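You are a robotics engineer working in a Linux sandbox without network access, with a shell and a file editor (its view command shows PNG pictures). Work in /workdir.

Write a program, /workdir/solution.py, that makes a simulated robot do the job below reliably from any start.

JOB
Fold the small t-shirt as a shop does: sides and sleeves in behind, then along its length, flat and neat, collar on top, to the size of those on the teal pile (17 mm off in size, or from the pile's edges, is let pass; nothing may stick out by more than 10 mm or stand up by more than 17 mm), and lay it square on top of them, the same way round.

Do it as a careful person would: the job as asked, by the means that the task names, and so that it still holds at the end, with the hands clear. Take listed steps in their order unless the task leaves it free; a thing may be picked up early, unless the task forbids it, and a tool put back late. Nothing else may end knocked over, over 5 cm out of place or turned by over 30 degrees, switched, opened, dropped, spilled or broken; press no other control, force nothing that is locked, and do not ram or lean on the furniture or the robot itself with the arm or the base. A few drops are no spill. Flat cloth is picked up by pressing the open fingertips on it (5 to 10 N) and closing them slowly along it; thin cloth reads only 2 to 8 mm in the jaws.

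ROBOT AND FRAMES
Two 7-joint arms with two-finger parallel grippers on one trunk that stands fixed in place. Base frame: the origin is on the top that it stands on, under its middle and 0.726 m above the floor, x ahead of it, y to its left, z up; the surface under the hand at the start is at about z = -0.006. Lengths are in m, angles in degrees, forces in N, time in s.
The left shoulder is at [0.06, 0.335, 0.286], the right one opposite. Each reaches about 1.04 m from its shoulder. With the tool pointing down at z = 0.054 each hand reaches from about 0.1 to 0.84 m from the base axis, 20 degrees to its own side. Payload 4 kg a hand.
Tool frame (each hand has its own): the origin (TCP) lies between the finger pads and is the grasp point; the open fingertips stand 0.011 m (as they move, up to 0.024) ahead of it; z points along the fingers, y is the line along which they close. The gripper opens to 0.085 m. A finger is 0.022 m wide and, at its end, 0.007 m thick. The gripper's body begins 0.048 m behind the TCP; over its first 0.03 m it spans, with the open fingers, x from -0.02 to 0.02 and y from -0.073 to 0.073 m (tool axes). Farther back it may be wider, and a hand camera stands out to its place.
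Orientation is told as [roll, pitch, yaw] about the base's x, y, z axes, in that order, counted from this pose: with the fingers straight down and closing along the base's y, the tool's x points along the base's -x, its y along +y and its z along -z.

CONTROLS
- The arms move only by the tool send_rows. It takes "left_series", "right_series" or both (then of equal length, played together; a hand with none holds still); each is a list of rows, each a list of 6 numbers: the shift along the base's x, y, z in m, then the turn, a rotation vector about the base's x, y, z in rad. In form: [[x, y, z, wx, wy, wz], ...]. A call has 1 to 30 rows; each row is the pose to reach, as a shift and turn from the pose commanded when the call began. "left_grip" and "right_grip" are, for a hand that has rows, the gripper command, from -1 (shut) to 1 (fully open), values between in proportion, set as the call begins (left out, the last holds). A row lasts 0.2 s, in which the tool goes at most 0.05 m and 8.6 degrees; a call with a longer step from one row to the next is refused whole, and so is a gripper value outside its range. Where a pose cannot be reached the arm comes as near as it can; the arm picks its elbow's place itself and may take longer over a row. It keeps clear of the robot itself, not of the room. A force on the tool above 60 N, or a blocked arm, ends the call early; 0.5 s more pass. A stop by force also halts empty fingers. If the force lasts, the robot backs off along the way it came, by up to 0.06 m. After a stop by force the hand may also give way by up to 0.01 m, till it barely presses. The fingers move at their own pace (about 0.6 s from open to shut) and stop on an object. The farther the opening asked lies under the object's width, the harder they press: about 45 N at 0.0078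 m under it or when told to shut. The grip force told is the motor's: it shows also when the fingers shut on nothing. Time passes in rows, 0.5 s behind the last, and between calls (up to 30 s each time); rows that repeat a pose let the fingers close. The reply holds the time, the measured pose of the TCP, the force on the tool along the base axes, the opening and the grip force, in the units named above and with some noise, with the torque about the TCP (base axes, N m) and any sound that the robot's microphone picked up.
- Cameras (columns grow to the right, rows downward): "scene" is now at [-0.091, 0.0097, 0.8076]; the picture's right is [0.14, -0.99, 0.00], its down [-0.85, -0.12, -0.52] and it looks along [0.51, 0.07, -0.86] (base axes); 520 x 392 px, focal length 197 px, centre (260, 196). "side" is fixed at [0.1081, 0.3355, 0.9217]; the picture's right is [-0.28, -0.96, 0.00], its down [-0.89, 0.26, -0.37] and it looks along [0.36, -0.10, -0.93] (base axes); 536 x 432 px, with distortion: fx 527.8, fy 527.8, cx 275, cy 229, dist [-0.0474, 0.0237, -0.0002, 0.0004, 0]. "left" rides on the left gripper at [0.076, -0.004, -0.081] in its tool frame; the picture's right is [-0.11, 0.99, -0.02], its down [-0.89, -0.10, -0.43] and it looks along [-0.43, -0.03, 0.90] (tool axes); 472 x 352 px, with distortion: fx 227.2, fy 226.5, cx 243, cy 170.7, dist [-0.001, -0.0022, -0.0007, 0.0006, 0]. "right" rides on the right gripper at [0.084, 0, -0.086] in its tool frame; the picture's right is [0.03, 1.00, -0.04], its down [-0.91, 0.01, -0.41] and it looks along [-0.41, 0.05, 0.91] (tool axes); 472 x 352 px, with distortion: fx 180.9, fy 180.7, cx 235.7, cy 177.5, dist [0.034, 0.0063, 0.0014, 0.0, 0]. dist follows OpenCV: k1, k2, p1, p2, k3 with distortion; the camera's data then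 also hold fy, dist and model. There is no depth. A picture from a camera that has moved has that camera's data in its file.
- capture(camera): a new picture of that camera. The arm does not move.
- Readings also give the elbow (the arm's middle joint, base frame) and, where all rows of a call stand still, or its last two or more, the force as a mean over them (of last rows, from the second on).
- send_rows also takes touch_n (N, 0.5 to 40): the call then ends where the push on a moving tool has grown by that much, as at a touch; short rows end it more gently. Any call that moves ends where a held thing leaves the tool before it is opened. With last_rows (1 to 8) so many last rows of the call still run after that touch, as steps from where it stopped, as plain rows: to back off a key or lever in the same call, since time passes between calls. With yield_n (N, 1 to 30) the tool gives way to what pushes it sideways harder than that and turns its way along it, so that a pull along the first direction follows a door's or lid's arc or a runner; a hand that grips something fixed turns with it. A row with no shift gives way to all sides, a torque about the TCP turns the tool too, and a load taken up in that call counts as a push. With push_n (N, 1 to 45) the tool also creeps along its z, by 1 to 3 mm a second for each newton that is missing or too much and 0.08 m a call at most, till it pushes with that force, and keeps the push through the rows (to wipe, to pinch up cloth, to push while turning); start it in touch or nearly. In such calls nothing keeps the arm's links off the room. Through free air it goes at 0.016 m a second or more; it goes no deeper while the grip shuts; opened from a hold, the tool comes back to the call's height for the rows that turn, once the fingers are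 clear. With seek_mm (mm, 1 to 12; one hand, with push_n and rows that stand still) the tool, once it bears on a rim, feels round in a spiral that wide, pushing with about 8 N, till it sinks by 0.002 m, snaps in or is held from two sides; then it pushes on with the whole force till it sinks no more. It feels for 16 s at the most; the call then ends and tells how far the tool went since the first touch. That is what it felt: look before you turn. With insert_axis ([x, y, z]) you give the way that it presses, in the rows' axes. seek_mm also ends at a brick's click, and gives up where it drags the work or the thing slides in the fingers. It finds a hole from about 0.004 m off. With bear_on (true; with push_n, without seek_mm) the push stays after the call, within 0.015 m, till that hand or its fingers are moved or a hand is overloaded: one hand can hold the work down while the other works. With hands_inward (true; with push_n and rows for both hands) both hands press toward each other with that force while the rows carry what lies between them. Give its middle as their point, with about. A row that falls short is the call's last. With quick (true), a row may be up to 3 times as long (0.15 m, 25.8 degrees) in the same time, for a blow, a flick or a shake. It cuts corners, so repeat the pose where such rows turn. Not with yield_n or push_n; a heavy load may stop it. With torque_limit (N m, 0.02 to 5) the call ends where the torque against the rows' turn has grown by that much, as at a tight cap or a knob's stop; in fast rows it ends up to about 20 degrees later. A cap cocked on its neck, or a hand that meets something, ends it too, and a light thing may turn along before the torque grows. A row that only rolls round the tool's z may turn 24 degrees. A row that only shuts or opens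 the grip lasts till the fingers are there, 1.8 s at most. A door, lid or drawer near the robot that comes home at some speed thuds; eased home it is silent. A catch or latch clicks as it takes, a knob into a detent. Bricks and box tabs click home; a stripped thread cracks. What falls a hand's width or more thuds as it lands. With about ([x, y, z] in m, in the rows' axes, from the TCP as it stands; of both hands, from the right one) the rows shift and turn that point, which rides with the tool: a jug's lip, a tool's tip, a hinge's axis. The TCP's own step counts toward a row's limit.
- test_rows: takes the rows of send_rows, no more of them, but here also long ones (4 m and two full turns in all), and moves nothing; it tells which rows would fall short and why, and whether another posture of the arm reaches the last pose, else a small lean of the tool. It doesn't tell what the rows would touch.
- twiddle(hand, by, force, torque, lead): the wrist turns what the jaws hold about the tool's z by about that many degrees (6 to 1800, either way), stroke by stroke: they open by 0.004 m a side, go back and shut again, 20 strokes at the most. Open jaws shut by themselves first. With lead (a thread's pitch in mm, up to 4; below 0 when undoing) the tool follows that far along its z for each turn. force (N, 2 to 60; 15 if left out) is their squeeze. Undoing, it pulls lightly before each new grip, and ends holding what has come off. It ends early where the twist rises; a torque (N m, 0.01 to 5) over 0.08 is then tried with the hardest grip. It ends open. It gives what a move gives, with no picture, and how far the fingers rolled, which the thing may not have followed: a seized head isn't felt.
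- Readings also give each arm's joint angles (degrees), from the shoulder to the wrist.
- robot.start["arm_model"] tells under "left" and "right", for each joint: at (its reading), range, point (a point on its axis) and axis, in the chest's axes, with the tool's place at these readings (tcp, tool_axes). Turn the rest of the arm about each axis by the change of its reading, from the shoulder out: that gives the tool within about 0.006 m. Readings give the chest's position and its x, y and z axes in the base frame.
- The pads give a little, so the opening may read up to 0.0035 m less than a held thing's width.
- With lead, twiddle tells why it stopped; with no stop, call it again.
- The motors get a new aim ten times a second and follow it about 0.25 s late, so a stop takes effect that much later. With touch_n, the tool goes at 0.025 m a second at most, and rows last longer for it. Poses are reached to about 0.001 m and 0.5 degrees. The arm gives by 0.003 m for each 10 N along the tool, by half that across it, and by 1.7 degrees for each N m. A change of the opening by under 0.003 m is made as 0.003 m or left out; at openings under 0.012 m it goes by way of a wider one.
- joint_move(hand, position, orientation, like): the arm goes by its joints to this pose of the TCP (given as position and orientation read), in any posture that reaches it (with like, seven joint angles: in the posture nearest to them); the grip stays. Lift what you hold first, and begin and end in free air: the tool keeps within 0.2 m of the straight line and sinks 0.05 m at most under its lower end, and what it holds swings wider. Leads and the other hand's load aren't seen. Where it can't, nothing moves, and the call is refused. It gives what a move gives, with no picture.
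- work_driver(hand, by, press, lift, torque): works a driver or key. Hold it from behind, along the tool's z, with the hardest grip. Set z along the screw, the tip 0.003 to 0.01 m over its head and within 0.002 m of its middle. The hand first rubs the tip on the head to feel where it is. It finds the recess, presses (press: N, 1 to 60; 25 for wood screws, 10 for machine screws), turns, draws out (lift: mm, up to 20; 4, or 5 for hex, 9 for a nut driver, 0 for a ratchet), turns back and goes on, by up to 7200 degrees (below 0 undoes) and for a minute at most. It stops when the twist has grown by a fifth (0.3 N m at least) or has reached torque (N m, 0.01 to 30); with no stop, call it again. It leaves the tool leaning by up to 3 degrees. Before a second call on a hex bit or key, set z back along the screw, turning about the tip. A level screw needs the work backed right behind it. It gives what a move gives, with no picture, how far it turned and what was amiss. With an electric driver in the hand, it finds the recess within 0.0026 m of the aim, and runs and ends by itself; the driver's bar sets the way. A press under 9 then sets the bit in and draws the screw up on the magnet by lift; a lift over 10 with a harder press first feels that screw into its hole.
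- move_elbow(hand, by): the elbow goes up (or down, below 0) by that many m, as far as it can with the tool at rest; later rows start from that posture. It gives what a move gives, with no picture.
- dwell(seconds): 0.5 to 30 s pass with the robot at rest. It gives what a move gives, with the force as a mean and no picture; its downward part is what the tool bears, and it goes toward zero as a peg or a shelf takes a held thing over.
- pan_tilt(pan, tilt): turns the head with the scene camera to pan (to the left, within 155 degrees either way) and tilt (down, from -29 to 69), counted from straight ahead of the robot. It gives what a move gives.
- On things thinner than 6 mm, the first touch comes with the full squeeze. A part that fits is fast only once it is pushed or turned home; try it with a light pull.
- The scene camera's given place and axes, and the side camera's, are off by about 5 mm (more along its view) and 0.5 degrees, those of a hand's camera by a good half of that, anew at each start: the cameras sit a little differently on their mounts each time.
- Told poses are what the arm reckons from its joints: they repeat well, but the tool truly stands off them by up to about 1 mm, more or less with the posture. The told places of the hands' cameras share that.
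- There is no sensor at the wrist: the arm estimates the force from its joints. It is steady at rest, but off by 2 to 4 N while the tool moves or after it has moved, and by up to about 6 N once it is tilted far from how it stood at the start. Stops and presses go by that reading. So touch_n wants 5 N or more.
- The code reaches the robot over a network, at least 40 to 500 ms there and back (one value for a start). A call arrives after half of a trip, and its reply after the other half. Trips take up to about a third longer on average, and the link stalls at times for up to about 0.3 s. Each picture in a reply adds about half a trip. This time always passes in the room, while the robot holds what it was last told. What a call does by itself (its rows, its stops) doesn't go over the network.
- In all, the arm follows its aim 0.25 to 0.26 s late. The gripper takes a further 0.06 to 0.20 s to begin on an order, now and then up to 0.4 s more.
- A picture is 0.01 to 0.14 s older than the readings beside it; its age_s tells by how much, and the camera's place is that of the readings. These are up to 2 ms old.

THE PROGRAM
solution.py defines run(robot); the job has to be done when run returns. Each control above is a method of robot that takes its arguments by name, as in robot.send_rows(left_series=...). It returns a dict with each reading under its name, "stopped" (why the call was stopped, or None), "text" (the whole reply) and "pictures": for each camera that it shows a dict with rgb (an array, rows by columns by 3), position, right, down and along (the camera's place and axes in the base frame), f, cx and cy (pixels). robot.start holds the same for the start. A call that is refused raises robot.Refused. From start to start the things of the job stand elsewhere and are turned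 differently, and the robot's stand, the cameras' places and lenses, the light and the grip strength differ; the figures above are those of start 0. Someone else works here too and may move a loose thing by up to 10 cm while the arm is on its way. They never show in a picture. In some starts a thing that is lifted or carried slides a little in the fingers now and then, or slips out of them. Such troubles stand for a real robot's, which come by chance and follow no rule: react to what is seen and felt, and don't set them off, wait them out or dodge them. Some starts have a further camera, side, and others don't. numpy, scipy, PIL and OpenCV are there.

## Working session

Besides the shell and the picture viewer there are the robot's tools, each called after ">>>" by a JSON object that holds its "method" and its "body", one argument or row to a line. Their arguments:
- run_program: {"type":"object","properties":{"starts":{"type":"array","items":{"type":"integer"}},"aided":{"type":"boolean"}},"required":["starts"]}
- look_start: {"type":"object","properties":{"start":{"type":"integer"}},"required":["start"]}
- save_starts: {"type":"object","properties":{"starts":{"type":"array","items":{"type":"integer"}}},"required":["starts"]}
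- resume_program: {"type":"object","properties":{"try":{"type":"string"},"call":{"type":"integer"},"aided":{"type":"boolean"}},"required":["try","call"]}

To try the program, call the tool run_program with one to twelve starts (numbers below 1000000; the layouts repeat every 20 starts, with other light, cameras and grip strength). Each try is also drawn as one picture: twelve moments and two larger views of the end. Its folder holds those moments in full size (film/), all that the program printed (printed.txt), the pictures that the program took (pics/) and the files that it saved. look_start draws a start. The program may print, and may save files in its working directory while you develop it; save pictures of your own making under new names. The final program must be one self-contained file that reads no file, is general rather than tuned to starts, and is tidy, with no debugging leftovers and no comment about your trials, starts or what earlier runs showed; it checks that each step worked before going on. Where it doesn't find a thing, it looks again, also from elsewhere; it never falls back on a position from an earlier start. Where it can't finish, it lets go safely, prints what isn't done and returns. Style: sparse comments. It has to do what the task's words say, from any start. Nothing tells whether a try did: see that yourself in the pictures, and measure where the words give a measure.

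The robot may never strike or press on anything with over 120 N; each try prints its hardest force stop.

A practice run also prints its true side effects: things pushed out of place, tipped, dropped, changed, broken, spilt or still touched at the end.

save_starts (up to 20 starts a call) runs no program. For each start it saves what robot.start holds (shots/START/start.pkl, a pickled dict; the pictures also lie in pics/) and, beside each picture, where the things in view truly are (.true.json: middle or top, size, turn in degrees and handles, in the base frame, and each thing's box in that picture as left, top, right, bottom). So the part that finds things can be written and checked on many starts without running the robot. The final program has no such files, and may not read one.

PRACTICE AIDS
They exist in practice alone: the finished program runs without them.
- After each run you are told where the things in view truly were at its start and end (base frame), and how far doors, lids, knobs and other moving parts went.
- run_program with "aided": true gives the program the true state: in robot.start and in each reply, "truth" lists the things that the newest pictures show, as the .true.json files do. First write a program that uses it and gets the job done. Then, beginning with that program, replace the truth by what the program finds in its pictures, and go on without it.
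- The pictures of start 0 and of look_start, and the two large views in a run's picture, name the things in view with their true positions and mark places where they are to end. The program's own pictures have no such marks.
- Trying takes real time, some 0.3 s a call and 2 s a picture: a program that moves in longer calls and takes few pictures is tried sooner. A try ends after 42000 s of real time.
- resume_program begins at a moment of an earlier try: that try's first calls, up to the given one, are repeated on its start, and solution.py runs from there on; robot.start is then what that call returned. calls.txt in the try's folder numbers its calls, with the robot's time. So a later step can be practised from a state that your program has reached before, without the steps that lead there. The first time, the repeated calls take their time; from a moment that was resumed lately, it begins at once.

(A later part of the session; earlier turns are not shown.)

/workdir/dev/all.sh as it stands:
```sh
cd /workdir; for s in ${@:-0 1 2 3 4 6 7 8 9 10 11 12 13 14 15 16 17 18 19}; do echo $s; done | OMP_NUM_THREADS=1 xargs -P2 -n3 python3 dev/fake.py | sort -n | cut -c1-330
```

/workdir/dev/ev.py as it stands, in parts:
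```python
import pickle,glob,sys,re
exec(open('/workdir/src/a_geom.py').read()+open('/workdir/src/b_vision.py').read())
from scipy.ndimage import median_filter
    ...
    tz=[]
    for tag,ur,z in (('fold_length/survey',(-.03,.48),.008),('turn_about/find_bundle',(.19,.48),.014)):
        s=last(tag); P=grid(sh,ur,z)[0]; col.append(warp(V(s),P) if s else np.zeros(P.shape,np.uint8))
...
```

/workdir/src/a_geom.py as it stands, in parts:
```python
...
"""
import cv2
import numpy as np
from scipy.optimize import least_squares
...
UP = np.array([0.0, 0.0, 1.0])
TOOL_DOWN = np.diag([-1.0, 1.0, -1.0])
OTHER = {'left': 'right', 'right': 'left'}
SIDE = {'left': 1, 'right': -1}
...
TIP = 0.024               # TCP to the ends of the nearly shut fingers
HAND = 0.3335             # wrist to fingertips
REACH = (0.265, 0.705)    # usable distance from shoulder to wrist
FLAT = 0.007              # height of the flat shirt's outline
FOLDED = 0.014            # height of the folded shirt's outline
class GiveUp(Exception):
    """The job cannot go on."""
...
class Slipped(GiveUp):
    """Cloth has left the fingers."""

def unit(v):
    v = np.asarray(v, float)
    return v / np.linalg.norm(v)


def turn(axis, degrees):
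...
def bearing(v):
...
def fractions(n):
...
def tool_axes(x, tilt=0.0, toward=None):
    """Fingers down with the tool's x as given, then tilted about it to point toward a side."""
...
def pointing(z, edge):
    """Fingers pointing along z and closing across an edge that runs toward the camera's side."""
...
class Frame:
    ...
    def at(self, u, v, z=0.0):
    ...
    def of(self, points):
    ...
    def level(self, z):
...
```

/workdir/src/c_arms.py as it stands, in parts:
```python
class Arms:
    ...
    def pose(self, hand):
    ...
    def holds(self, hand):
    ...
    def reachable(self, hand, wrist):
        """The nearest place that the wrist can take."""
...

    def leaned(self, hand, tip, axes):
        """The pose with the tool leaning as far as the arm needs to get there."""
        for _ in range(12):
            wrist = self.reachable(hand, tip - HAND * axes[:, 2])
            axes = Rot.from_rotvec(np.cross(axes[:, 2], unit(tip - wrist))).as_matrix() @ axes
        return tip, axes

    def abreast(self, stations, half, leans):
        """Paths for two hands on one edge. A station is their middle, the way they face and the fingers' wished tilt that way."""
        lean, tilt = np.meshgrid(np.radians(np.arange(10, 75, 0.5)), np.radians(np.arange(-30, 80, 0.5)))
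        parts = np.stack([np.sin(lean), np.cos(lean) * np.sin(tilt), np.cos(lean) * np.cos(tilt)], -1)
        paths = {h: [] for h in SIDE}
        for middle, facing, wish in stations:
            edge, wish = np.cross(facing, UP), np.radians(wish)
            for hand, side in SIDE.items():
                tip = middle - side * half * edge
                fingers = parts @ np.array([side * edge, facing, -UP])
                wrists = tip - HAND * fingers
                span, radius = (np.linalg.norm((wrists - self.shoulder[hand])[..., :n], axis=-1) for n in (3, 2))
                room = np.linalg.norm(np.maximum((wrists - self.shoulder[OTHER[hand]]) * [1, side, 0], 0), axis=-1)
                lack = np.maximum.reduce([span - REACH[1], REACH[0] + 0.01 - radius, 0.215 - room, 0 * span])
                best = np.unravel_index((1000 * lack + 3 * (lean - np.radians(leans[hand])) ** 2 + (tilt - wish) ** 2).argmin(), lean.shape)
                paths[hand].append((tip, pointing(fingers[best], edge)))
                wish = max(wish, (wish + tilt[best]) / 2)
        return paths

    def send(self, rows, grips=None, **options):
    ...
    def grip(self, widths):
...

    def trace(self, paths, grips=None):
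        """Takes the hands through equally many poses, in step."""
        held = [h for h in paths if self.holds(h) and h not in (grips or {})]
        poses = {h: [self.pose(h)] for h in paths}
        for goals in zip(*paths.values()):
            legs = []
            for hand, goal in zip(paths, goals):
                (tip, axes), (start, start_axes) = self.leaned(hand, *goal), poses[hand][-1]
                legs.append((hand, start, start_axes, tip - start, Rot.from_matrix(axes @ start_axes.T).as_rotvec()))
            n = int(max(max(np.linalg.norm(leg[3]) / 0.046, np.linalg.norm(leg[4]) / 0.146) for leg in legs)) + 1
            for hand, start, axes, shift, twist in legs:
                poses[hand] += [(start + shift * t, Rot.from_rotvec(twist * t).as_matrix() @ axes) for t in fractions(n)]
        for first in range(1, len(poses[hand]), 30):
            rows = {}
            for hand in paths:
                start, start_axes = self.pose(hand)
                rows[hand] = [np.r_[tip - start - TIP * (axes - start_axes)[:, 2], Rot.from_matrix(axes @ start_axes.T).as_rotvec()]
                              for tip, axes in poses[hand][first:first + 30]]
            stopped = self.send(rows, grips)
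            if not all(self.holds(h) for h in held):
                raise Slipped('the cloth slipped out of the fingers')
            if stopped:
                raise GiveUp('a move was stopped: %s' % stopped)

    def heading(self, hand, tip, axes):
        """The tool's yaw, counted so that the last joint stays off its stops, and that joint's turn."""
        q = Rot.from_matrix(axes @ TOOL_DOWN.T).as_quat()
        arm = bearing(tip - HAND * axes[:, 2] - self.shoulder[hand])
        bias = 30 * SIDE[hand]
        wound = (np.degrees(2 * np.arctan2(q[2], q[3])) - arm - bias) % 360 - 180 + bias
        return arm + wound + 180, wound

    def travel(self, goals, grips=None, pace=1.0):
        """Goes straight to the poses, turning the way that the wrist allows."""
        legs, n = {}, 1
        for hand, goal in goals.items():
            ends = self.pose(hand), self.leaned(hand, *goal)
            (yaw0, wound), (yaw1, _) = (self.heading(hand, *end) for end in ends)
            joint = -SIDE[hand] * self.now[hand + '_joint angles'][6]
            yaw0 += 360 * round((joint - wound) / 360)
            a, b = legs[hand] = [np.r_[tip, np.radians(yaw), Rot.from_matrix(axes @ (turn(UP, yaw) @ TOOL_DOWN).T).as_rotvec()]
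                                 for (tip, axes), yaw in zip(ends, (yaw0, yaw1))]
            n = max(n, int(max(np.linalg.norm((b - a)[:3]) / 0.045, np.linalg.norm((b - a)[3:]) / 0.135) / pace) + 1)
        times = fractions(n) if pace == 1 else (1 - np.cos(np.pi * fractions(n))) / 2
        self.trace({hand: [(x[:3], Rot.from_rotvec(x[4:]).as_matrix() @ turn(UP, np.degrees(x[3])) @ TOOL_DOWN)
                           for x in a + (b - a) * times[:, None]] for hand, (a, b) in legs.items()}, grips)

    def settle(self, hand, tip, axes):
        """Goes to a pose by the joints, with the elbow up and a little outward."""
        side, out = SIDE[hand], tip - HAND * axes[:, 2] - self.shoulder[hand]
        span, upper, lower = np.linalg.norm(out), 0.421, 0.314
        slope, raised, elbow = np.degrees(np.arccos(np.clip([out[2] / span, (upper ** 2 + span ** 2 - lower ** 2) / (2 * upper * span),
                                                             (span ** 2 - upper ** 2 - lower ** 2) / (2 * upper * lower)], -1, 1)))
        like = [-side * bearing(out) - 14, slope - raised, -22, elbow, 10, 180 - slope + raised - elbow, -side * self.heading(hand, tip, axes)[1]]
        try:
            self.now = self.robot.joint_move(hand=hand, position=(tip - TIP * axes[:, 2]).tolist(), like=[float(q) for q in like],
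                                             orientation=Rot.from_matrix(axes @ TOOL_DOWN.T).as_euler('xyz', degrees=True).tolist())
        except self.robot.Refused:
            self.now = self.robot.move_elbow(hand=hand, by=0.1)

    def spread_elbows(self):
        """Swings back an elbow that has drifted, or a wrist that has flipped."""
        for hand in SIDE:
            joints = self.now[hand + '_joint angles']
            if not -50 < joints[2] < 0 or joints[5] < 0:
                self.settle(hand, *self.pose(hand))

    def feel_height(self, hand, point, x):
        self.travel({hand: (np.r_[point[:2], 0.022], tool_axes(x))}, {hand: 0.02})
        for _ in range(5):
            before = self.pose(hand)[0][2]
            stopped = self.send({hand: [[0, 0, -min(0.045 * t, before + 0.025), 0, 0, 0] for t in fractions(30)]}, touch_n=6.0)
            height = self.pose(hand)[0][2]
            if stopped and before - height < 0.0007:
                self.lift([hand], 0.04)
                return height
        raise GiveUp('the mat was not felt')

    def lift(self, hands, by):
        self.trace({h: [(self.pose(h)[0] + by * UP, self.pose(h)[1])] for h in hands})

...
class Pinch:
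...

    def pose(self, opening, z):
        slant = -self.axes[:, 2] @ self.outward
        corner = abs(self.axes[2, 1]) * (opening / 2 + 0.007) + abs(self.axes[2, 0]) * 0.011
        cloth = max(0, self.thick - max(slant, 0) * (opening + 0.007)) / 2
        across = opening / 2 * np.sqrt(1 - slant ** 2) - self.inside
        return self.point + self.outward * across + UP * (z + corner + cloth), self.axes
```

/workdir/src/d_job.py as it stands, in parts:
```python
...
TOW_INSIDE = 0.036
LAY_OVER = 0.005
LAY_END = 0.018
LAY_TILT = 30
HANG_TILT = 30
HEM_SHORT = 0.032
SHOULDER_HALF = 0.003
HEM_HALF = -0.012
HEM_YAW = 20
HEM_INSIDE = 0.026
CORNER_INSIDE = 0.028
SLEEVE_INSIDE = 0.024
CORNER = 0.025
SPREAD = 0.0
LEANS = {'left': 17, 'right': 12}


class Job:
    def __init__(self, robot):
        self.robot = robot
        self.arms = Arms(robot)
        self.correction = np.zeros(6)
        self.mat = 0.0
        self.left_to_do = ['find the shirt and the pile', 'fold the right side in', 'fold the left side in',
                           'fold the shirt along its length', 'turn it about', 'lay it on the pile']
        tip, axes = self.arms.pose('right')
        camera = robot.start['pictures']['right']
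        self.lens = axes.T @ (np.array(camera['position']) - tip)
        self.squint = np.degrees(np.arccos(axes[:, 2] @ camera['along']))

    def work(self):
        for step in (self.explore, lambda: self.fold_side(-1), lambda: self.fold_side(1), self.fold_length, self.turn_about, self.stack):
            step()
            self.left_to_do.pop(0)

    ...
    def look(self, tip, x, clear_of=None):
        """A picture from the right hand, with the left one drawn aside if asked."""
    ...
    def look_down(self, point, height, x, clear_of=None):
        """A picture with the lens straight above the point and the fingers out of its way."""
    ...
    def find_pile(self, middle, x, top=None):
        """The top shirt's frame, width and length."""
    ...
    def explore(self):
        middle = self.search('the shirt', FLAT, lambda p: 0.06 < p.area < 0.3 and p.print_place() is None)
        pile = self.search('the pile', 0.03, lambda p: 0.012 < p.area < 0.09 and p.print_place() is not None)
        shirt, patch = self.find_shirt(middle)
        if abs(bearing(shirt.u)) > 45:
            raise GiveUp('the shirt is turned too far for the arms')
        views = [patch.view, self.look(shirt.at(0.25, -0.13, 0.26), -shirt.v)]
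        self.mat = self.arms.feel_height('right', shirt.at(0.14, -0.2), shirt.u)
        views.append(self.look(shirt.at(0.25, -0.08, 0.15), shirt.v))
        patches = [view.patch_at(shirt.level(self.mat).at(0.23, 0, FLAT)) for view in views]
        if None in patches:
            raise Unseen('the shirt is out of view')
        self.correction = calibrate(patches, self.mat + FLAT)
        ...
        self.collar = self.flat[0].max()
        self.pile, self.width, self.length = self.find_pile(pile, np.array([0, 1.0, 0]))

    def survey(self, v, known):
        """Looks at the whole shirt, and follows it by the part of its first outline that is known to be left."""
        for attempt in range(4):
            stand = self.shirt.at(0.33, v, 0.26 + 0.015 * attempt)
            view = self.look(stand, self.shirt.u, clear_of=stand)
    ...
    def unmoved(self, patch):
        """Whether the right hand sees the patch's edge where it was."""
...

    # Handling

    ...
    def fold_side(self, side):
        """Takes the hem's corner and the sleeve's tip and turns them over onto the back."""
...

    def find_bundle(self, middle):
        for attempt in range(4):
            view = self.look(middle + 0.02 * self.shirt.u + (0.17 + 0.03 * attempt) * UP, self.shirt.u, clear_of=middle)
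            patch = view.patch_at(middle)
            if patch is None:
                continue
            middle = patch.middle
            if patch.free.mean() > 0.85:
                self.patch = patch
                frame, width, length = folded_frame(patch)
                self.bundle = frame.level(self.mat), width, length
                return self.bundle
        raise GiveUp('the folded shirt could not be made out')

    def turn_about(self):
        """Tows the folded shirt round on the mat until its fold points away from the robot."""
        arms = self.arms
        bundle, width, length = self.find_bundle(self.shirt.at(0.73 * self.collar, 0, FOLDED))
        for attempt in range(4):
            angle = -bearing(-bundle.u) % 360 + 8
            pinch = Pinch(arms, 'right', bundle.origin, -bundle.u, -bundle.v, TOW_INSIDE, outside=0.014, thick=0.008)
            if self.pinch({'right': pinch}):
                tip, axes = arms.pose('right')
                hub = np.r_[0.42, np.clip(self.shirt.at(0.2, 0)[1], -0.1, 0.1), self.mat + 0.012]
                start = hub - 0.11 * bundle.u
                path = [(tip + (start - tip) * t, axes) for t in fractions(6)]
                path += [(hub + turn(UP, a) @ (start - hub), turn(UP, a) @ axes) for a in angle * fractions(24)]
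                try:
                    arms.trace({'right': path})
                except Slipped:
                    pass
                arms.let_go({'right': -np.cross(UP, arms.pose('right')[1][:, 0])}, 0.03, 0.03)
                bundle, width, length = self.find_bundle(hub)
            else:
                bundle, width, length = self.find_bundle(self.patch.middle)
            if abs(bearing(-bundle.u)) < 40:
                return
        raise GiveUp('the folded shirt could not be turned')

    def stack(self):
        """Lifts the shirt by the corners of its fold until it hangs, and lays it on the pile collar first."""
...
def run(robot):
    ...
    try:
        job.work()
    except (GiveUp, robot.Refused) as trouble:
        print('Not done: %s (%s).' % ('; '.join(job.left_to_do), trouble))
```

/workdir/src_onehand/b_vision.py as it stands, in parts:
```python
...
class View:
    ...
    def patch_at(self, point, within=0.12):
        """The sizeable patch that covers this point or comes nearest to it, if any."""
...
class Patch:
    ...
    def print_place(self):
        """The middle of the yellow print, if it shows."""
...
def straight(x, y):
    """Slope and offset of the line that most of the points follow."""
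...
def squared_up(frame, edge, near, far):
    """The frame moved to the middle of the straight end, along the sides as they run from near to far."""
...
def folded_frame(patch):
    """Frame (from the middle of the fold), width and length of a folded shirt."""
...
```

```bash
cd /workdir && cp -r src src_014 && python3 - <<'E'
import re
p='/workdir/src/c_arms.py'; s=open(p).read()
a=s.index('    def leaned('); b=s.index('    def abreast(')
s=s[:a]+'''    def leaned(self, poses):
        """The poses with the tools leaning as far as the arms need to get there and past each other."""
        poses = dict(poses)
        for _ in range(16):
            settled = True
            for hand, (tip, axes) in poses.items():
                wrist = wished = tip - HAND * axes[:, 2]
                if OTHER[hand] in poses:
                    other_tip, other_axes = poses[OTHER[hand]]
                    gap = wrist - other_tip + HAND * other_axes[:, 2]
                    wrist = wrist + unit(gap) * max(WRIST_GAP - np.linalg.norm(gap), 0) / 2
                wrist = self.reachable(hand, wrist)
                if np.linalg.norm(wrist - wished) > 1e-4:
                    settled = False
                    poses[hand] = tip, Rot.from_rotvec(np.cross(axes[:, 2], unit(tip - wrist))).as_matrix() @ axes
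            if settled:
                break
        return poses

'''+s[b:]
s=s.replace('''                wish = max(wish, (wish + tilt[best]) / 2)
''','')
a=s.index('    def trace('); b=s.index('    def heading(')
s=s[:a]+'''    def steps(self, stations):
        """The way from here through these stations, each a pose per hand, in steps that fit in a row."""
        steps = [{h: self.pose(h) for h in stations[0]}]
        for station in stations:
            start = steps[-1]
            legs = {h: (tip - start[h][0], Rot.from_matrix(axes @ start[h][1].T).as_rotvec()) for h, (tip, axes) in station.items()}
            n = int(max(max(np.linalg.norm(shift) / 0.046, np.linalg.norm(twist) / 0.146) for shift, twist in legs.values())) + 1
            steps += [{h: (start[h][0] + shift * t, Rot.from_rotvec(twist * t).as_matrix() @ start[h][1]) for h, (shift, twist) in legs.items()}
                      for t in fractions(n)]
        return steps[1:]

    def gaps(self, stations):
        """How far the hands are from each station."""
        here = {h: self.pose(h) for h in stations[0]}
        return np.array([max(np.linalg.norm(tip - here[h][0]) + 0.05 * np.linalg.norm(axes - here[h][1]) for h, (tip, axes) in station.items())
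                         for station in stations])

    def trace(self, stations, grips=None):
        """Takes the hands through the stations, going on where a row fell short."""
        held = [h for h in stations[0] if self.holds(h) and h not in (grips or {})]
        ahead, shortfalls = [self.leaned(station) for station in stations], 0
        while ahead:
            ahead, rows = self.steps(ahead), {}
            for hand in ahead[0]:
                start, start_axes = self.pose(hand)
                rows[hand] = [np.r_[tip - start - TIP * (axes - start_axes)[:, 2], Rot.from_matrix(axes @ start_axes.T).as_rotvec()]
                              for tip, axes in (step[hand] for step in ahead[:30])]
            stopped = self.send(rows, grips)
            if not all(self.holds(h) for h in held):
                raise Slipped('the cloth slipped out of the fingers')
            if stopped:
                raise Blocked('a move was stopped: %s' % stopped)
            gaps = self.gaps(ahead[:30])
            short = gaps[-1] > 0.008
            ahead = ahead[gaps.argmin() + 1 if short else 30:]
            shortfalls += short
            if shortfalls > 10 or gaps.min() > (0.08 if ahead else 0.02):
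                raise Blocked('an arm cannot get there')

'''+s[b:]
s=s.replace('''        for hand, goal in goals.items():
            ends = self.pose(hand), self.leaned(hand, *goal)
''','''        goals = self.leaned(goals)
        if any(self.flipped(h) for h in goals):
            for hand in sorted(goals):
                self.settle(hand, *goals[hand])
        for hand, goal in goals.items():
            ends = self.pose(hand), goal
''')
s=s.replace('def travel(self, goals, grips=None, pace=1.0):','def travel(self, goals, grips=None):').replace(' / 0.135) / pace) + 1)',' / 0.135)) + 1)')
a=s.index('        times = fractions(n) if pace'); b=s.index('    def settle(')
s=s[:a]+'''
        def between(a, b, t):
            x = a + (b - a) * t
            return x[:3], Rot.from_rotvec(x[4:]).as_matrix() @ turn(UP, np.degrees(x[3])) @ TOOL_DOWN

        self.trace([{h: between(*leg, t) for h, leg in legs.items()} for t in fractions(n)], grips)

'''+s[b:]
a=s.index('    def spread_elbows('); b=s.index('    def feel_height(')
s=s[:a]+'''    def flipped(self, hand):
        joints = self.now[hand + '_joint angles']
        return joints[5] < 10 or abs(joints[4]) > 100

    def spread_elbows(self):
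        """Swings back an elbow that has drifted."""
        for hand in SIDE:
            if not -50 < self.now[hand + '_joint angles'][2] < 0:
                self.settle(hand, *self.pose(hand))

'''+s[b:]
a=s.index('    def lift(')
s=s[:a]+'''    def shift(self, shifts):
        """Moves the hands, unturned, through equally many shifts from where they are."""
        here = {h: self.pose(h) for h in shifts}
        self.trace([{h: (here[h][0] + d, here[h][1]) for h, d in zip(shifts, step)} for step in zip(*shifts.values())])

    def let_go(self, ways, width, wipe):
        """Opens a little and strokes the pinched edge out flat before rising."""
        self.grip({h: width for h in ways})
        stroke = (0.3, 0), (0.65, 0.002), (1, 0.008), (1, 0.04), (1, 0.08)
        self.shift({h: [way * wipe * t + z * UP for t, z in stroke] for h, way in ways.items()})

    def carry(self, stations, turn_back_before):
        """Traces the stations with cloth in hand. After an early slip, lays it back and returns False."""
        try:
            self.trace(stations)
        except Slipped:
            k = self.gaps(stations).argmin()
            early = k < turn_back_before * len(stations)
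            self.shut.clear()
            self.trace(stations[k::-1] if early else stations[k:])
            return not early
        return True


class Pinch:
    """A grasp across an edge: one finger holds the cloth down while the other sweeps the edge up to it."""

    def __init__(self, point, outward, x, inside, outside=0.010, tilt=12, thick=0.002):
        self.point, self.outward, self.x = point, outward, x
        self.inside, self.tilt, self.thick = inside, tilt, thick
        self.opening = inside + outside
        self.axes = tool_axes(x, tilt, -outward)

'''+s[s.index('    def pose(self, opening, z):'):]
s=s.replace('self.lift([hand], 0.04)','self.shift({hand: [0.04 * UP]})')
s=s.replace('''        """Paths for two hands on one edge. A station is their middle, the way they face and the fingers' wished tilt that way."""''','''        """Stations for two hands on one edge, from their middle, the way they face and the fingers' wished tilt that way."""''')
s=s.replace('def abreast(self, stations, half, leans)','def abreast(self, course, half, leans)').replace('''        paths = {h: [] for h in SIDE}
        for middle, facing, wish in stations:
            edge, wish = np.cross(facing, UP), np.radians(wish)
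''','''        stations = []
        for middle, facing, wish in course:
            edge, wish = np.cross(facing, UP), np.radians(wish)
            stations.append({})
''').replace("paths[hand].append((tip, pointing(fingers[best], edge)))","stations[-1][hand] = tip, pointing(fingers[best], edge)").replace('        return paths\n','        return stations\n')
open(p,'w').write(s)

p='/workdir/src/a_geom.py'; s=open(p).read()
s=s.replace("FLAT = 0.007 ","WRIST_GAP = 0.175         # least distance between the wrists\nFLAT = 0.007 ")
s=s.replace('''def unit(v):''','''class Blocked(GiveUp):
    """A move did not get to its end."""


def unit(v):''')
open(p,'w').write(s)

p='/workdir/src/d_job.py'; s=open(p).read()
s=s.replace("HEM_SHORT = 0.032","HEM_SHORT = 0.012").replace("HEM_HALF = -0.012","HEM_HALF = -0.009")
s=s.replace("""'fold the right side in', 'fold the left side in',
                           'fold the shirt along its length', 'turn it about', 'lay it on the pile']""","""'fold the sides in', 'fold the shirt along its length',
                           'turn it about', 'lay it on the pile', 'have it lie square on the pile']""")
s=s.replace("(self.explore, lambda: self.fold_side(-1), lambda: self.fold_side(1), self.fold_length, self.turn_about, self.stack)","(self.explore, self.fold_sides, self.fold_length, self.turn_about, self.stack, self.inspect)")
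s=s.replace("        self.mat = 0.0\n","        self.mat = 0.0\n        self.turned_in = set()\n")
s=s.replace('''    def survey(self, v, known):
        """Looks at the whole shirt, and follows it by the part of its first outline that is known to be left."""
''','''    def survey(self):
        """The shirt's outline now. Its frame is followed by the part of the first outline that no fold has touched."""
        v = self.flat[1]
        known = (abs(v) < 0.07) | ~np.isin(np.sign(v), list(self.turned_in))
''').replace("stand = self.shirt.at(0.33, v, 0.26 + 0.015 * attempt)","stand = self.shirt.at(0.33, -0.015 * sum(self.turned_in), 0.26 + 0.015 * attempt)")
s=s[:s.index('    # Handling')]+'''    def find_bundle(self, middle):
        """Finds the folded shirt on the mat, and makes sure that it is still folded."""
        for attempt in range(4):
            view = self.look(middle + 0.035 * self.shirt.u + (0.18 + 0.03 * attempt) * UP, self.shirt.u, clear_of=middle)
            patch = view.patch_at(middle)
            if patch is None:
                continue
            middle = patch.middle
            if patch.free.mean() > 0.85:
                frame, width, length = folded_frame(patch)
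                if max(abs(width - self.width), abs(length - self.length)) < 0.045:
                    self.patch, self.bundle = patch, (frame.level(self.mat), width, length)
                    return
        raise GiveUp("no folded shirt of the pile's size lies on the mat")

    # Handling

    def pinch(self, pinches):
        """Takes hold with every hand given, or with none."""
        arms = self.arms
        for hand, (_, axes) in arms.leaned({h: (p.point, p.axes) for h, p in pinches.items()}).items():
            pinches[hand].axes = axes
        arms.spread_elbows()
        try:
            arms.travel({h: p.pose(p.opening, 0.05) for h, p in pinches.items()}, {h: p.opening for h, p in pinches.items()})
            if 'right' in pinches and not self.unmoved(self.patch):
                return False
            arms.trace([{h: p.pose(p.opening, z) for h, p in pinches.items()} for z in (0.03, 0.015, 0.007, 0.003, 0, -0.0015)])
        except Blocked:
            arms.shift({h: [0.05 * UP] for h in pinches})
            return False
        openings = {h: np.linspace(p.opening, 0.004, 4) for h, p in pinches.items()}
        for k in range(3):
            arms.send({h: [np.r_[p.pose(openings[h][k + 1], 0)[0] - p.pose(openings[h][k], 0)[0], 0, 0, 0]] for h, p in pinches.items()},
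                      {h: max(openings[h][k + 1], 0.0125) if k < 2 else 0 for h in pinches})
        if all(arms.holds(h) for h in pinches):
            return True
        arms.let_go({h: p.outward for h, p in pinches.items()}, 0.02, 0.03)
        return False

    def overhang(self, side):
        """Where to take the hem's corner and the sleeve's tip on this side, as far as they still lie out."""
        u, v = self.shirt.of(self.outline)
        v = side * v
        low = (u > 0.01) & (u < 0.12) & (v > 0.04)
        tip = np.argmax(v + 0.3 * u - (u < 0.45 * self.collar))
        spots = {'hem': (0.02, np.polyval(straight(u[low], v[low]), 0.02) + 0.002), 'sleeve': (u[tip] + 0.003, v[tip] - 0.007)}
        return {part: spot for part, spot in spots.items() if spot[1] > self.width / 2 + 0.028}

    def fold_sides(self):
        misses = 0
        for _ in range(8):
            self.outline = self.survey()
            sides = [side for side in (-1, 1) if self.overhang(side)]
            if not sides:
                return
            misses = 0 if self.turn_in(sides[0], 0.003 * min(misses, 2)) else misses + 1
        raise GiveUp('a side would not stay folded in')

    def turn_in(self, side, deeper):
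        """Turns one side over onto the back."""
        shirt, outward = self.shirt, side * self.shirt.v
        pinches, arcs = {}, {}
        for part, (along, edge) in self.overhang(side).items():
            flap = FLAPS[part]
            hand = 'left' if (part == 'hem') == (side < 0) else 'right'
            pinch = pinches[hand] = Pinch(shirt.at(along, side * edge), outward, flap.camera * shirt.u, flap.inside + deeper)
            radius = max(edge - pinch.inside - self.width / 2 - flap.crease, 0.01)
            arcs[hand] = [(shirt.at(along, side * (edge - pinch.inside - radius * (1 - np.cos(np.pi * t))),
                                    0.8 * (radius + 0.003) * np.sin(np.pi * t) + flap.height * t),
                           tool_axes(pinch.x, (pinch.tilt + flap.tilt) * t - pinch.tilt, outward)) for t in fractions(12)]
        if not self.pinch(pinches):
            return False
        self.turned_in.add(side)
        over = self.arms.carry([dict(zip(arcs, poses)) for poses in zip(*arcs.values())], 0.6)
        self.arms.let_go({h: -outward if over else outward for h in pinches}, 0.02, 0.035)
        return over

    def fold_length(self):
        for attempt in range(4):
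            if self.turn_up(0.003 * min(attempt, 2)):
                return self.find_bundle(self.shirt.at(0.74 * self.collar, 0, FOLDED))
            self.fold_sides()
        raise GiveUp('the hem could not be brought up')

    def turn_up(self, deeper):
        """Takes both corners of the hem and lays them on the shoulders."""
        arms, shirt = self.arms, self.shirt
        strip, width = squared_up(shirt, self.outline, 0.01, 0.1)
        u, v = shirt.of(self.outline)
        chest = v[abs(u - 0.85 * self.collar) < 0.02]
        middle = (np.median(chest[chest > 0]) + np.median(chest[chest < 0])) / 2

        def across(side, t):
            return side * turn(UP, -side * HEM_YAW * (1 - 1.5 * t)) @ shirt.v - 0.08 * UP

        if not self.pinch({h: Pinch(strip.at(0.002, side * (width / 2 - 0.022)), -turn(UP, -side * HEM_YAW) @ shirt.u, across(side, 0),
                                    HEM_INSIDE + deeper, tilt=10, thick=0.004) for h, side in SIDE.items()}):
            return False

        def arc(hand, t):
            start = arms.pose(hand)[0]
            end = shirt.at(self.collar - HEM_SHORT - deeper, middle + strip.of(start)[1], 0.02)
            place = start + (end - start) * (1 - np.cos(np.pi * t)) / 2 + 0.135 * np.sin(np.pi * t) ** 1.3 * UP
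            return place, tool_axes(across(SIDE[hand], t), 30 * t - 10, -shirt.u)

        over = arms.carry([{h: arc(h, t) for h in SIDE} for t in fractions(20)], 0.75)
        arms.let_go({h: shirt.u if over else -shirt.u for h in SIDE}, 0.024, 0.03)
        return over

    def turn_about(self):
        """Tows the folded shirt round on the mat until its fold points away from the robot."""
        arms = self.arms
        hub = np.r_[0.42, np.clip(self.shirt.at(0.2, 0)[1], -0.1, 0.08), self.mat + 0.012]
        for _ in range(4):
            bundle, middle = self.bundle[0], self.patch.middle
            if self.pinch({'right': Pinch(bundle.origin, -bundle.u, -bundle.v, TOW_INSIDE, outside=0.014, thick=0.008)}):
                tip, axes = arms.pose('right')
                start = hub - 0.11 * bundle.u
                path = [(tip + (start - tip) * t, axes) for t in fractions(6)]
                path += [(hub + turn(UP, a) @ (start - hub), turn(UP, a) @ axes) for a in (-bearing(-bundle.u) % 360 + 12) * fractions(24)]
                with suppress(Slipped):
                    arms.trace([{'right': pose} for pose in path])
                tip, axes = arms.pose('right')
                ahead = np.cross(axes[:, 0], UP)
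                arms.let_go({'right': ahead}, 0.03, 0.03)
                middle = tip - 0.085 * ahead
            self.find_bundle(middle)
            if abs(bearing(-self.bundle[0].u)) < 35:
                return
        raise GiveUp('the folded shirt could not be turned')

    def stack(self):
        self.arms.spread_elbows()
        for _ in range(3):
            pile = self.find_pile(self.pile.at(self.length / 2, 0), -LEFTWARD, self.pile.origin[2])[0]
            if max(np.linalg.norm(pile.at(u, 0) - self.pile.at(u, 0)) for u in (0, self.length)) > 0.01:
                self.pile = pile
            if self.carry_over():
                return
            self.find_bundle(self.patch.middle)
        raise GiveUp('the folded shirt could not be carried')

    def carry_over(self):
        """Lifts the shirt by the corners of its fold until it hangs, and lays it on the pile collar first."""
        arms, pile = self.arms, self.pile
        bundle, width, length = self.bundle
        last = arms.abreast([(pile.at(0.05, 0, 0.04), pile.u, LAY_TILT)], 0.06, LEANS)[0]['left'][1]
        leans = dict(LEANS, left=np.clip(np.degrees(np.arcsin(-last[:, 2] @ pile.v)), LEANS['left'], 24))
        pinches = {h: Pinch(bundle.at(0, -side * (width / 2 - CORNER)), -bundle.u, turn(bundle.u, side * leans[h]) @ bundle.v,
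                            FOLD_INSIDE, outside=0.014, tilt=10, thick=0.008) for h, side in SIDE.items()}
        arms.travel({'right': pinches['right'].pose(0, 0.2)})
        if not self.pinch(pinches):
            return False
        left, right = (arms.pose(h)[0] for h in SIDE)
        half, hang = np.linalg.norm(left - right) / 2, length - FOLD_INSIDE + 0.005
        collar = (self.length + length) / 2 + 0.003
        over = collar + LAY_OVER
        while np.linalg.norm(pile.at(over + 0.01, half, hang) - arms.shoulder['left']) > REACH[1] + HAND - 0.004 and over > collar - 0.06:
            over -= 0.002
        course = [((left + right) / 2 + bundle.u * 0.5 * hang * t ** 1.5 + (hang + 0.075) * t * UP, -bundle.u, 25 * t - 10)
                  for t in np.sin(np.pi / 2 * np.r_[0.03, fractions(12)])]
        start, end, swing = course[-1][0], pile.at(over + 0.01, 0, hang + 0.045), bearing(pile.u) - bearing(-bundle.u)
        course += [(start + (end - start) * t, turn(UP, swing * t) @ -bundle.u, 15 + (LAY_TILT - 15) * t)
                   for t in (1 - np.cos(np.pi * fractions(22))) / 2]
        if not arms.carry(arms.abreast(course, half, leans), 1.0):
            arms.let_go({h: -bundle.u for h in SIDE}, 0.03, 0.03)
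            return False
        way = [end, pile.at(over, 0, hang - 0.003), pile.at(collar - hang - 0.003, 0, LAY_END)]
        tips = [a + (b - a) * t for a, b, n in zip(way, way[1:], (5, 20)) for t in fractions(n)]
        arms.carry(arms.abreast([(tip, pile.u, LAY_TILT) for tip in tips], half, leans), 0.0)
        arms.let_go({h: -pile.u for h in SIDE}, 0.032, 0.022)
        return True

    def inspect(self):
        """Draws the hands away and measures the shirt against the pile's edges."""
        middle = self.pile.at(self.length / 2, 0, FOLDED)
        self.arms.travel({'left': (np.array([0.42, 0.22, 0.24]), tool_axes(turn(UP, -60)[:, 0]))})
        patch = self.look_down(middle, 0.29, -LEFTWARD).patch_at(middle)
        if patch is None or patch.print_place() is None:
            raise GiveUp('the shirt does not show face up on the pile')
        u, v = self.pile.of(patch.edge)
        off = max(-u.min(), u.max() - self.length, abs(v).max() - self.width / 2)
        if off > 0.02:
            raise GiveUp('it is about %.0f mm off the edge' % (1000 * off))


def run(robot):
    job = Job(robot)
    try:
        job.work()
    except (GiveUp, robot.Refused) as trouble:
        print('Not done: %s (%s).' % ('; '.join(job.left_to_do), trouble))
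'''
s=s.replace("self.find_pile(pile, np.array([0, 1.0, 0]))","self.find_pile(pile, LEFTWARD)")
for k in ('HANG_TILT = 30\n','SHOULDER_HALF = 0.003\n','HEM_HALF = -0.009\n','CORNER_INSIDE = 0.028\n','SLEEVE_INSIDE = 0.024\n','SPREAD = 0.0\n'): s=s.replace(k,'')
s=s.replace("LEANS = {'left': 17, 'right': 12}\n","""LEANS = {'left': 17, 'right': 12}

Flap = namedtuple('Flap', 'inside crease height tilt camera')
FLAPS = {'hem': Flap(inside=0.028, crease=-0.0115, height=0.012, tilt=4, camera=-1),
         'sleeve': Flap(inside=0.024, crease=0.007, height=0.018, tilt=15, camera=1)}
""")
open(p,'w').write(s)
p='/workdir/src/a_geom.py'; s=open(p).read()
s=s.replace('"""\nimport cv2','"""\nfrom collections import namedtuple\nfrom contextlib import suppress\n\nimport cv2').replace("TOOL_DOWN = np","LEFTWARD = np.array([0.0, 1.0, 0.0])\nTOOL_DOWN = np")
open(p,'w').write(s)
p='/workdir/src/z_dev.py'; s=open(p).read()
s=s.replace("""        job.work()
        x = job""","""        try: job.work()
        except GiveUp as e:
            if len(job.left_to_do) > 1: raise
            print('INSPECT', e)
        if var.get('PAT'):
            A, pile = job.arms, job.pile; ax = tool_axes(pile.u)
            A.travel({'right': (pile.at(0.17, 0, 0.07), ax)}, {'right': 0.04})
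            for v in (0.04, -0.04):
                for u in (0.17, 0.11, 0.05):
                    A.trace([{'right': (pile.at(u, v, z), ax)} for z in (0.06, 0.035, 0.02, 0.012, 0.008)]); A.shift({'right': [0.02 * UP, 0.052 * UP]})
            job.look_down(pile.at(job.length / 2, 0), 0.3, -LEFTWARD)
        x = job""")
open(p,'w').write(s)
E
cat > src/variants.py <<'E'
VARIANTS = {
 2: dict(), 0: dict(HEM_SHORT=0.002), 11: dict(PAT=1), 14: dict(HEM_SHORT=0.002, PAT=1), 15: dict(), 16: dict(HEM_SHORT=0.002),
}
E
sed -i "s#('fold_length/survey',(-.03,.48),.008),('turn_about/find_bundle'#('fold_sides/survey',(-.03,.48),.008),('fold_length/find_bundle'#" dev/ev.py
sh build.sh; sh dev/all.sh
```

```text
0 177 5 ["78 inspect/look_down/look ['JUMP 31']"]
1 177 5 ["80 inspect/look_down/look ['JUMP 32']"]
2 182 5 ["30 fold_sides/turn_in/pinch ['GAP 9']", "32 fold_sides/turn_in/pinch ['GAP 6']", "33 fold_sides/turn_in/pinch ['GAP 9']", "34 fold_sides/turn_in/pinch ['GAP 13']", "35 fold_sides/turn_in/pinch ['GAP 16']", "36 fold_sides/turn_in/carry ['GAP 17']"]
3 179 5 []
4 179 5 []
6 181 5 ["78 inspect/look_down/look ['JUMP 38']"]
7 182 5 []
8 173 5 []
9 181 5 []
10 180 5 ["18 fold_sides/turn_in/pinch ['GAP 11']", "20 fold_sides/turn_in/pinch ['GAP 16']", "24 fold_sides/turn_in/carry ['GAP 16']", "25 fold_sides/turn_in/let_go/grip ['GAP 16']", "26 fold_sides/turn_in/let_go/shift ['GAP 1']", "27 fold_sides/survey/look ['GAP 15']"]
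11 205 5 ["40 fold_sides/survey/look ['GAP 16']"]
12 178 5 ["37 fold_sides/survey/look ['GAP 18']"]
13 176 5 ["73 stack/carry_over/carry ['JUMP 29']", "75 stack/carry_over/let_go/shift ['GAP 10']"]
14 203 5 ["78 inspect/look_down/look ['JUMP 32']"]
15 179 5 ["40 fold_length/turn_up/pinch ['JUMP 29']"]
16 178 5 []
17 188 5 []
18 178 5 ["77 inspect/look_down/look ['JUMP 49']"]
19 183 5 ["79 inspect/look_down/look ['JUMP 40']"]
```

>>> {"method": "run_program", "body": {
  "starts": [2,0,11,14,15,16],
  "aided": true
}}

```text
start 2: the program ran to its end; ended at 189 s after 83 calls; force stops 0; side effects: none; picture: runs/015_start2/film.png
truly, at the start (base frame, m): small t-shirt middle [0.423, 0.158, 0.003], its own corners (two of the hem, then the upper outer ends) [[0.218, -0.041, 0.003], [0.169, 0.289, 0.003], [0.499, 0.424, 0.004], [0.573, -0.075, 0.004]], the middle of its top edge [0.623, 0.188, 0.003], 100% lying open; easter banner middle [0.403, 0.506, 0.07], turned -100.0 degrees; dark red mat middle [0.401, 0.126, -0.001], turned -88.0 degrees; banner block middle [0.407, 0.533, 0.009], turned -100.0 degrees; plaster lamb middle [0.281, 0.508, 0.037], turned -136.0 degrees; checked napkin middle [0.584, 0.614, 0.009], its own corners [[0.484, 0.727, -0.002], [0.497, 0.512, -0.002], [0.681, 0.489, -0.002], [0.663, 0.724, -0.002]], 48% lying open; square basket middle [0.329, 0.707, 0.012], turned -81.0 degrees; folded t-shirt middle [0.458, -0.336, 0.027]; folded t-shirt middle [0.46, -0.344, 0.007]
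truly, at the end (base frame, m): small t-shirt middle [0.439, -0.328, 0.048], its own corners (two of the hem, then the upper outer ends) [[0.572, -0.341, 0.043], [0.514, -0.412, 0.051], [0.485, -0.28, 0.05], [0.421, -0.399, 0.052]], the middle of its top edge [0.534, -0.38, 0.046], 25% lying open; folded t-shirt middle [0.456, -0.335, 0.025]; folded t-shirt middle [0.46, -0.344, 0.006]; dark red mat middle [0.401, 0.126, -0.001], turned -88.0 degrees; easter banner middle [0.403, 0.506, 0.07], turned -100.0 degrees; plaster lamb middle [0.281, 0.508, 0.037], turned -136.0 degrees; banner block middle [0.407, 0.533, 0.009], turned -100.0 degrees

start 0: the program ran to its end; ended at 178 s after 83 calls; force stops 0; side effects: none; picture: runs/015_start0/film.png
truly, at the start (base frame, m): small t-shirt middle [0.431, 0.106, 0.0], its own corners (two of the hem, then the upper outer ends) [[0.255, -0.119, 0.0], [0.162, 0.201, 0.0], [0.47, 0.38, 0.001], [0.611, -0.104, 0.001]], the middle of its top edge [0.625, 0.163, 0.0], 100% lying open; easter banner middle [0.387, 0.481, 0.067], turned -72.0 degrees; checked napkin middle [0.544, 0.618, 0.005], its own corners [[0.436, 0.724, -0.005], [0.464, 0.51, -0.005], [0.65, 0.5, -0.005], [0.615, 0.733, -0.005]], 48% lying open; banner block middle [0.379, 0.507, 0.006], turned -72.0 degrees; dark red mat middle [0.438, 0.126, -0.004], turned -85.0 degrees; plaster lamb middle [0.25, 0.495, 0.034], turned -160.0 degrees; square basket middle [0.28, 0.69, 0.009], turned -85.0 degrees; folded t-shirt middle [0.398, -0.35, 0.024]
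truly, at the end (base frame, m): small t-shirt middle [0.388, -0.352, 0.045], its own corners (two of the hem, then the upper outer ends) [[0.491, -0.258, 0.04], [0.509, -0.351, 0.04], [0.386, -0.276, 0.045], [0.413, -0.403, 0.046]], the middle of its top edge [0.493, -0.334, 0.043], 25% lying open; folded t-shirt middle [0.397, -0.35, 0.022]; folded t-shirt middle [0.405, -0.354, 0.003]; dark red mat middle [0.438, 0.126, -0.004], turned -85.0 degrees; easter banner middle [0.387, 0.481, 0.067], turned -72.0 degrees; banner block middle [0.379, 0.507, 0.006], turned -72.0 degrees; plaster lamb middle [0.25, 0.495, 0.034], turned -160.0 degrees

start 11: the program ran to its end; ended at 231 s after 104 calls; force stops 0; side effects: none; picture: runs/015_start11/film.png
truly, at the start (base frame, m): small t-shirt middle [0.466, 0.079, 0.0], its own corners (two of the hem, then the upper outer ends) [[0.226, -0.075, 0.0], [0.243, 0.257, 0.0], [0.594, 0.325, 0.001], [0.567, -0.179, 0.001]], the middle of its top edge [0.668, 0.068, 0.0], 100% lying open; easter banner middle [0.532, 0.454, 0.067], turned -49.0 degrees; banner block middle [0.514, 0.475, 0.006], turned -49.0 degrees; plaster lamb middle [0.372, 0.486, 0.034], turned 169.0 degrees; dark red mat middle [0.431, 0.1, -0.004], turned -98.0 degrees; folded t-shirt middle [0.429, -0.338, 0.024]; checked napkin middle [0.691, 0.552, 0.005], its own corners [[0.609, 0.68, -0.006], [0.589, 0.465, -0.006], [0.768, 0.414, -0.006], [0.786, 0.649, -0.006]], 48% lying open; folded t-shirt middle [0.435, -0.344, 0.004]; square basket middle [0.431, 0.679, 0.009], turned -80.0 degrees
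truly, at the end (base frame, m): small t-shirt middle [0.409, -0.338, 0.039], its own corners (two of the hem, then the upper outer ends) [[0.525, -0.318, 0.04], [0.518, -0.368, 0.039], [0.434, -0.284, 0.035], [0.429, -0.386, 0.042]], the middle of its top edge [0.518, -0.334, 0.042], 26% lying open; folded t-shirt middle [0.427, -0.338, 0.02]; folded t-shirt middle [0.435, -0.344, 0.003]; dark red mat middle [0.431, 0.1, -0.004], turned -98.0 degrees; easter banner middle [0.532, 0.454, 0.067], turned -49.0 degrees; plaster lamb middle [0.372, 0.486, 0.034], turned 169.0 degrees; banner block middle [0.514, 0.475, 0.006], turned -49.0 degrees

start 14: the program ran to its end; ended at 212 s after 104 calls; force stops 0; side effects: none; picture: runs/015_start14/film.png
truly, at the start (base frame, m): small t-shirt middle [0.408, 0.099, 0.001], its own corners (two of the hem, then the upper outer ends) [[0.217, -0.114, 0.0], [0.146, 0.212, 0.001], [0.466, 0.37, 0.001], [0.574, -0.124, 0.001]], the middle of its top edge [0.606, 0.142, 0.0], 100% lying open; easter banner middle [0.346, 0.508, 0.067], turned -107.0 degrees; checked napkin middle [0.538, 0.62, 0.006], its own corners [[0.435, 0.731, -0.005], [0.454, 0.516, -0.005], [0.639, 0.498, -0.005], [0.614, 0.732, -0.005]], 48% lying open; banner block middle [0.353, 0.534, 0.006], turned -106.0 degrees; dark red mat middle [0.407, 0.132, -0.004], turned -85.0 degrees; plaster lamb middle [0.227, 0.499, 0.034], turned -146.0 degrees; square basket middle [0.263, 0.705, 0.009], turned -75.0 degrees; folded t-shirt middle [0.515, -0.292, 0.024]; folded t-shirt middle [0.522, -0.296, 0.004]
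truly, at the end (base frame, m): small t-shirt middle [0.511, -0.291, 0.039], its own corners (two of the hem, then the upper outer ends) [[0.616, -0.22, 0.04], [0.631, -0.31, 0.038], [0.526, -0.23, 0.037], [0.539, -0.344, 0.04]], the middle of its top edge [0.613, -0.276, 0.044], 25% lying open; folded t-shirt middle [0.514, -0.292, 0.02]; folded t-shirt middle [0.522, -0.296, 0.003]; dark red mat middle [0.407, 0.132, -0.004], turned -85.0 degrees; easter banner middle [0.346, 0.508, 0.067], turned -107.0 degrees; banner block middle [0.353, 0.534, 0.006], turned -106.0 degrees; plaster lamb middle [0.227, 0.499, 0.034], turned -146.0 degrees

start 15: the program ran to its end; ended at 173 s after 82 calls; force stops 0; side effects: none; picture: runs/015_start15/film.png
truly, at the start (base frame, m): small t-shirt middle [0.428, 0.056, 0.005], its own corners (two of the hem, then the upper outer ends) [[0.225, -0.145, 0.004], [0.173, 0.184, 0.005], [0.501, 0.324, 0.005], [0.581, -0.175, 0.006]], the middle of its top edge [0.628, 0.088, 0.004], 100% lying open; dark red mat middle [0.436, 0.06, 0.001], turned -86.0 degrees; easter banner middle [0.408, 0.415, 0.072], turned -111.0 degrees; banner block middle [0.418, 0.44, 0.011], turned -111.0 degrees; plaster lamb middle [0.263, 0.427, 0.039], turned -157.0 degrees; folded t-shirt middle [0.507, -0.399, 0.028]; folded t-shirt middle [0.515, -0.396, 0.008]
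truly, at the end (base frame, m): small t-shirt middle [0.493, -0.41, 0.049], its own corners (two of the hem, then the upper outer ends) [[0.517, -0.308, 0.046], [0.554, -0.324, 0.046], [0.451, -0.361, 0.047], [0.557, -0.399, 0.054]], the middle of its top edge [0.526, -0.303, 0.046], 26% lying open; folded t-shirt middle [0.506, -0.4, 0.027]; folded t-shirt middle [0.515, -0.397, 0.008]; easter banner middle [0.408, 0.415, 0.072], turned -111.0 degrees; dark red mat middle [0.436, 0.06, 0.001], turned -86.0 degrees; banner block middle [0.418, 0.44, 0.011], turned -111.0 degrees; plaster lamb middle [0.263, 0.427, 0.039], turned -157.0 degrees; checked napkin middle [0.571, 0.538, 0.01], its own corners [[0.47, 0.651, -0.001], [0.483, 0.436, -0.001], [0.667, 0.413, -0.001], [0.65, 0.647, -0.001]], 48% lying open
INSPECT it is about 25 mm off the edge

start 16: the program ran to its end; ended at 183 s after 88 calls; force stops 0; side effects: none; picture: runs/015_start16/film.png
truly, at the start (base frame, m): small t-shirt middle [0.47, -0.027, -0.002], its own corners (two of the hem, then the upper outer ends) [[0.265, -0.226, -0.003], [0.216, 0.103, -0.002], [0.545, 0.24, -0.002], [0.621, -0.259, -0.002]], the middle of its top edge [0.67, 0.003, -0.003], 100% lying open; easter banner middle [0.432, 0.375, 0.065], turned -88.0 degrees; banner block middle [0.431, 0.402, 0.004], turned -88.0 degrees; folded t-shirt middle [0.498, -0.445, 0.021]; folded t-shirt middle [0.496, -0.453, 0.001]; plaster lamb middle [0.31, 0.392, 0.032], turned -163.0 degrees; dark red mat middle [0.419, 0.007, -0.006], turned -86.0 degrees; checked napkin middle [0.604, 0.492, 0.003], its own corners [[0.503, 0.605, -0.008], [0.517, 0.389, -0.008], [0.701, 0.367, -0.008],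 [0.683, 0.601, -0.008]], 48% lying open
truly, at the end (base frame, m): small t-shirt middle [0.494, -0.431, 0.041], its own corners (two of the hem, then the upper outer ends) [[0.581, -0.523, 0.041], [0.51, -0.547, 0.037], [0.55, -0.455, 0.04], [0.464, -0.475, 0.044]], the middle of its top edge [0.547, -0.515, 0.043], 27% lying open; folded t-shirt middle [0.498, -0.443, 0.019]; folded t-shirt middle [0.496, -0.453, 0.001]; easter banner middle [0.432, 0.375, 0.065], turned -88.0 degrees; banner block middle [0.431, 0.402, 0.004], turned -88.0 degrees; plaster lamb middle [0.31, 0.392, 0.032], turned -163.0 degrees; dark red mat middle [0.419, 0.007, -0.006], turned -86.0 degrees; checked napkin middle [0.604, 0.492, 0.003], its own corners [[0.503, 0.605, -0.008], [0.517, 0.389, -0.008], [0.701, 0.367, -0.008], [0.683, 0.601, -0.008]], 48% lying open; square basket middle [0.362, 0.571, 0.007], turned -87.0 degrees
```

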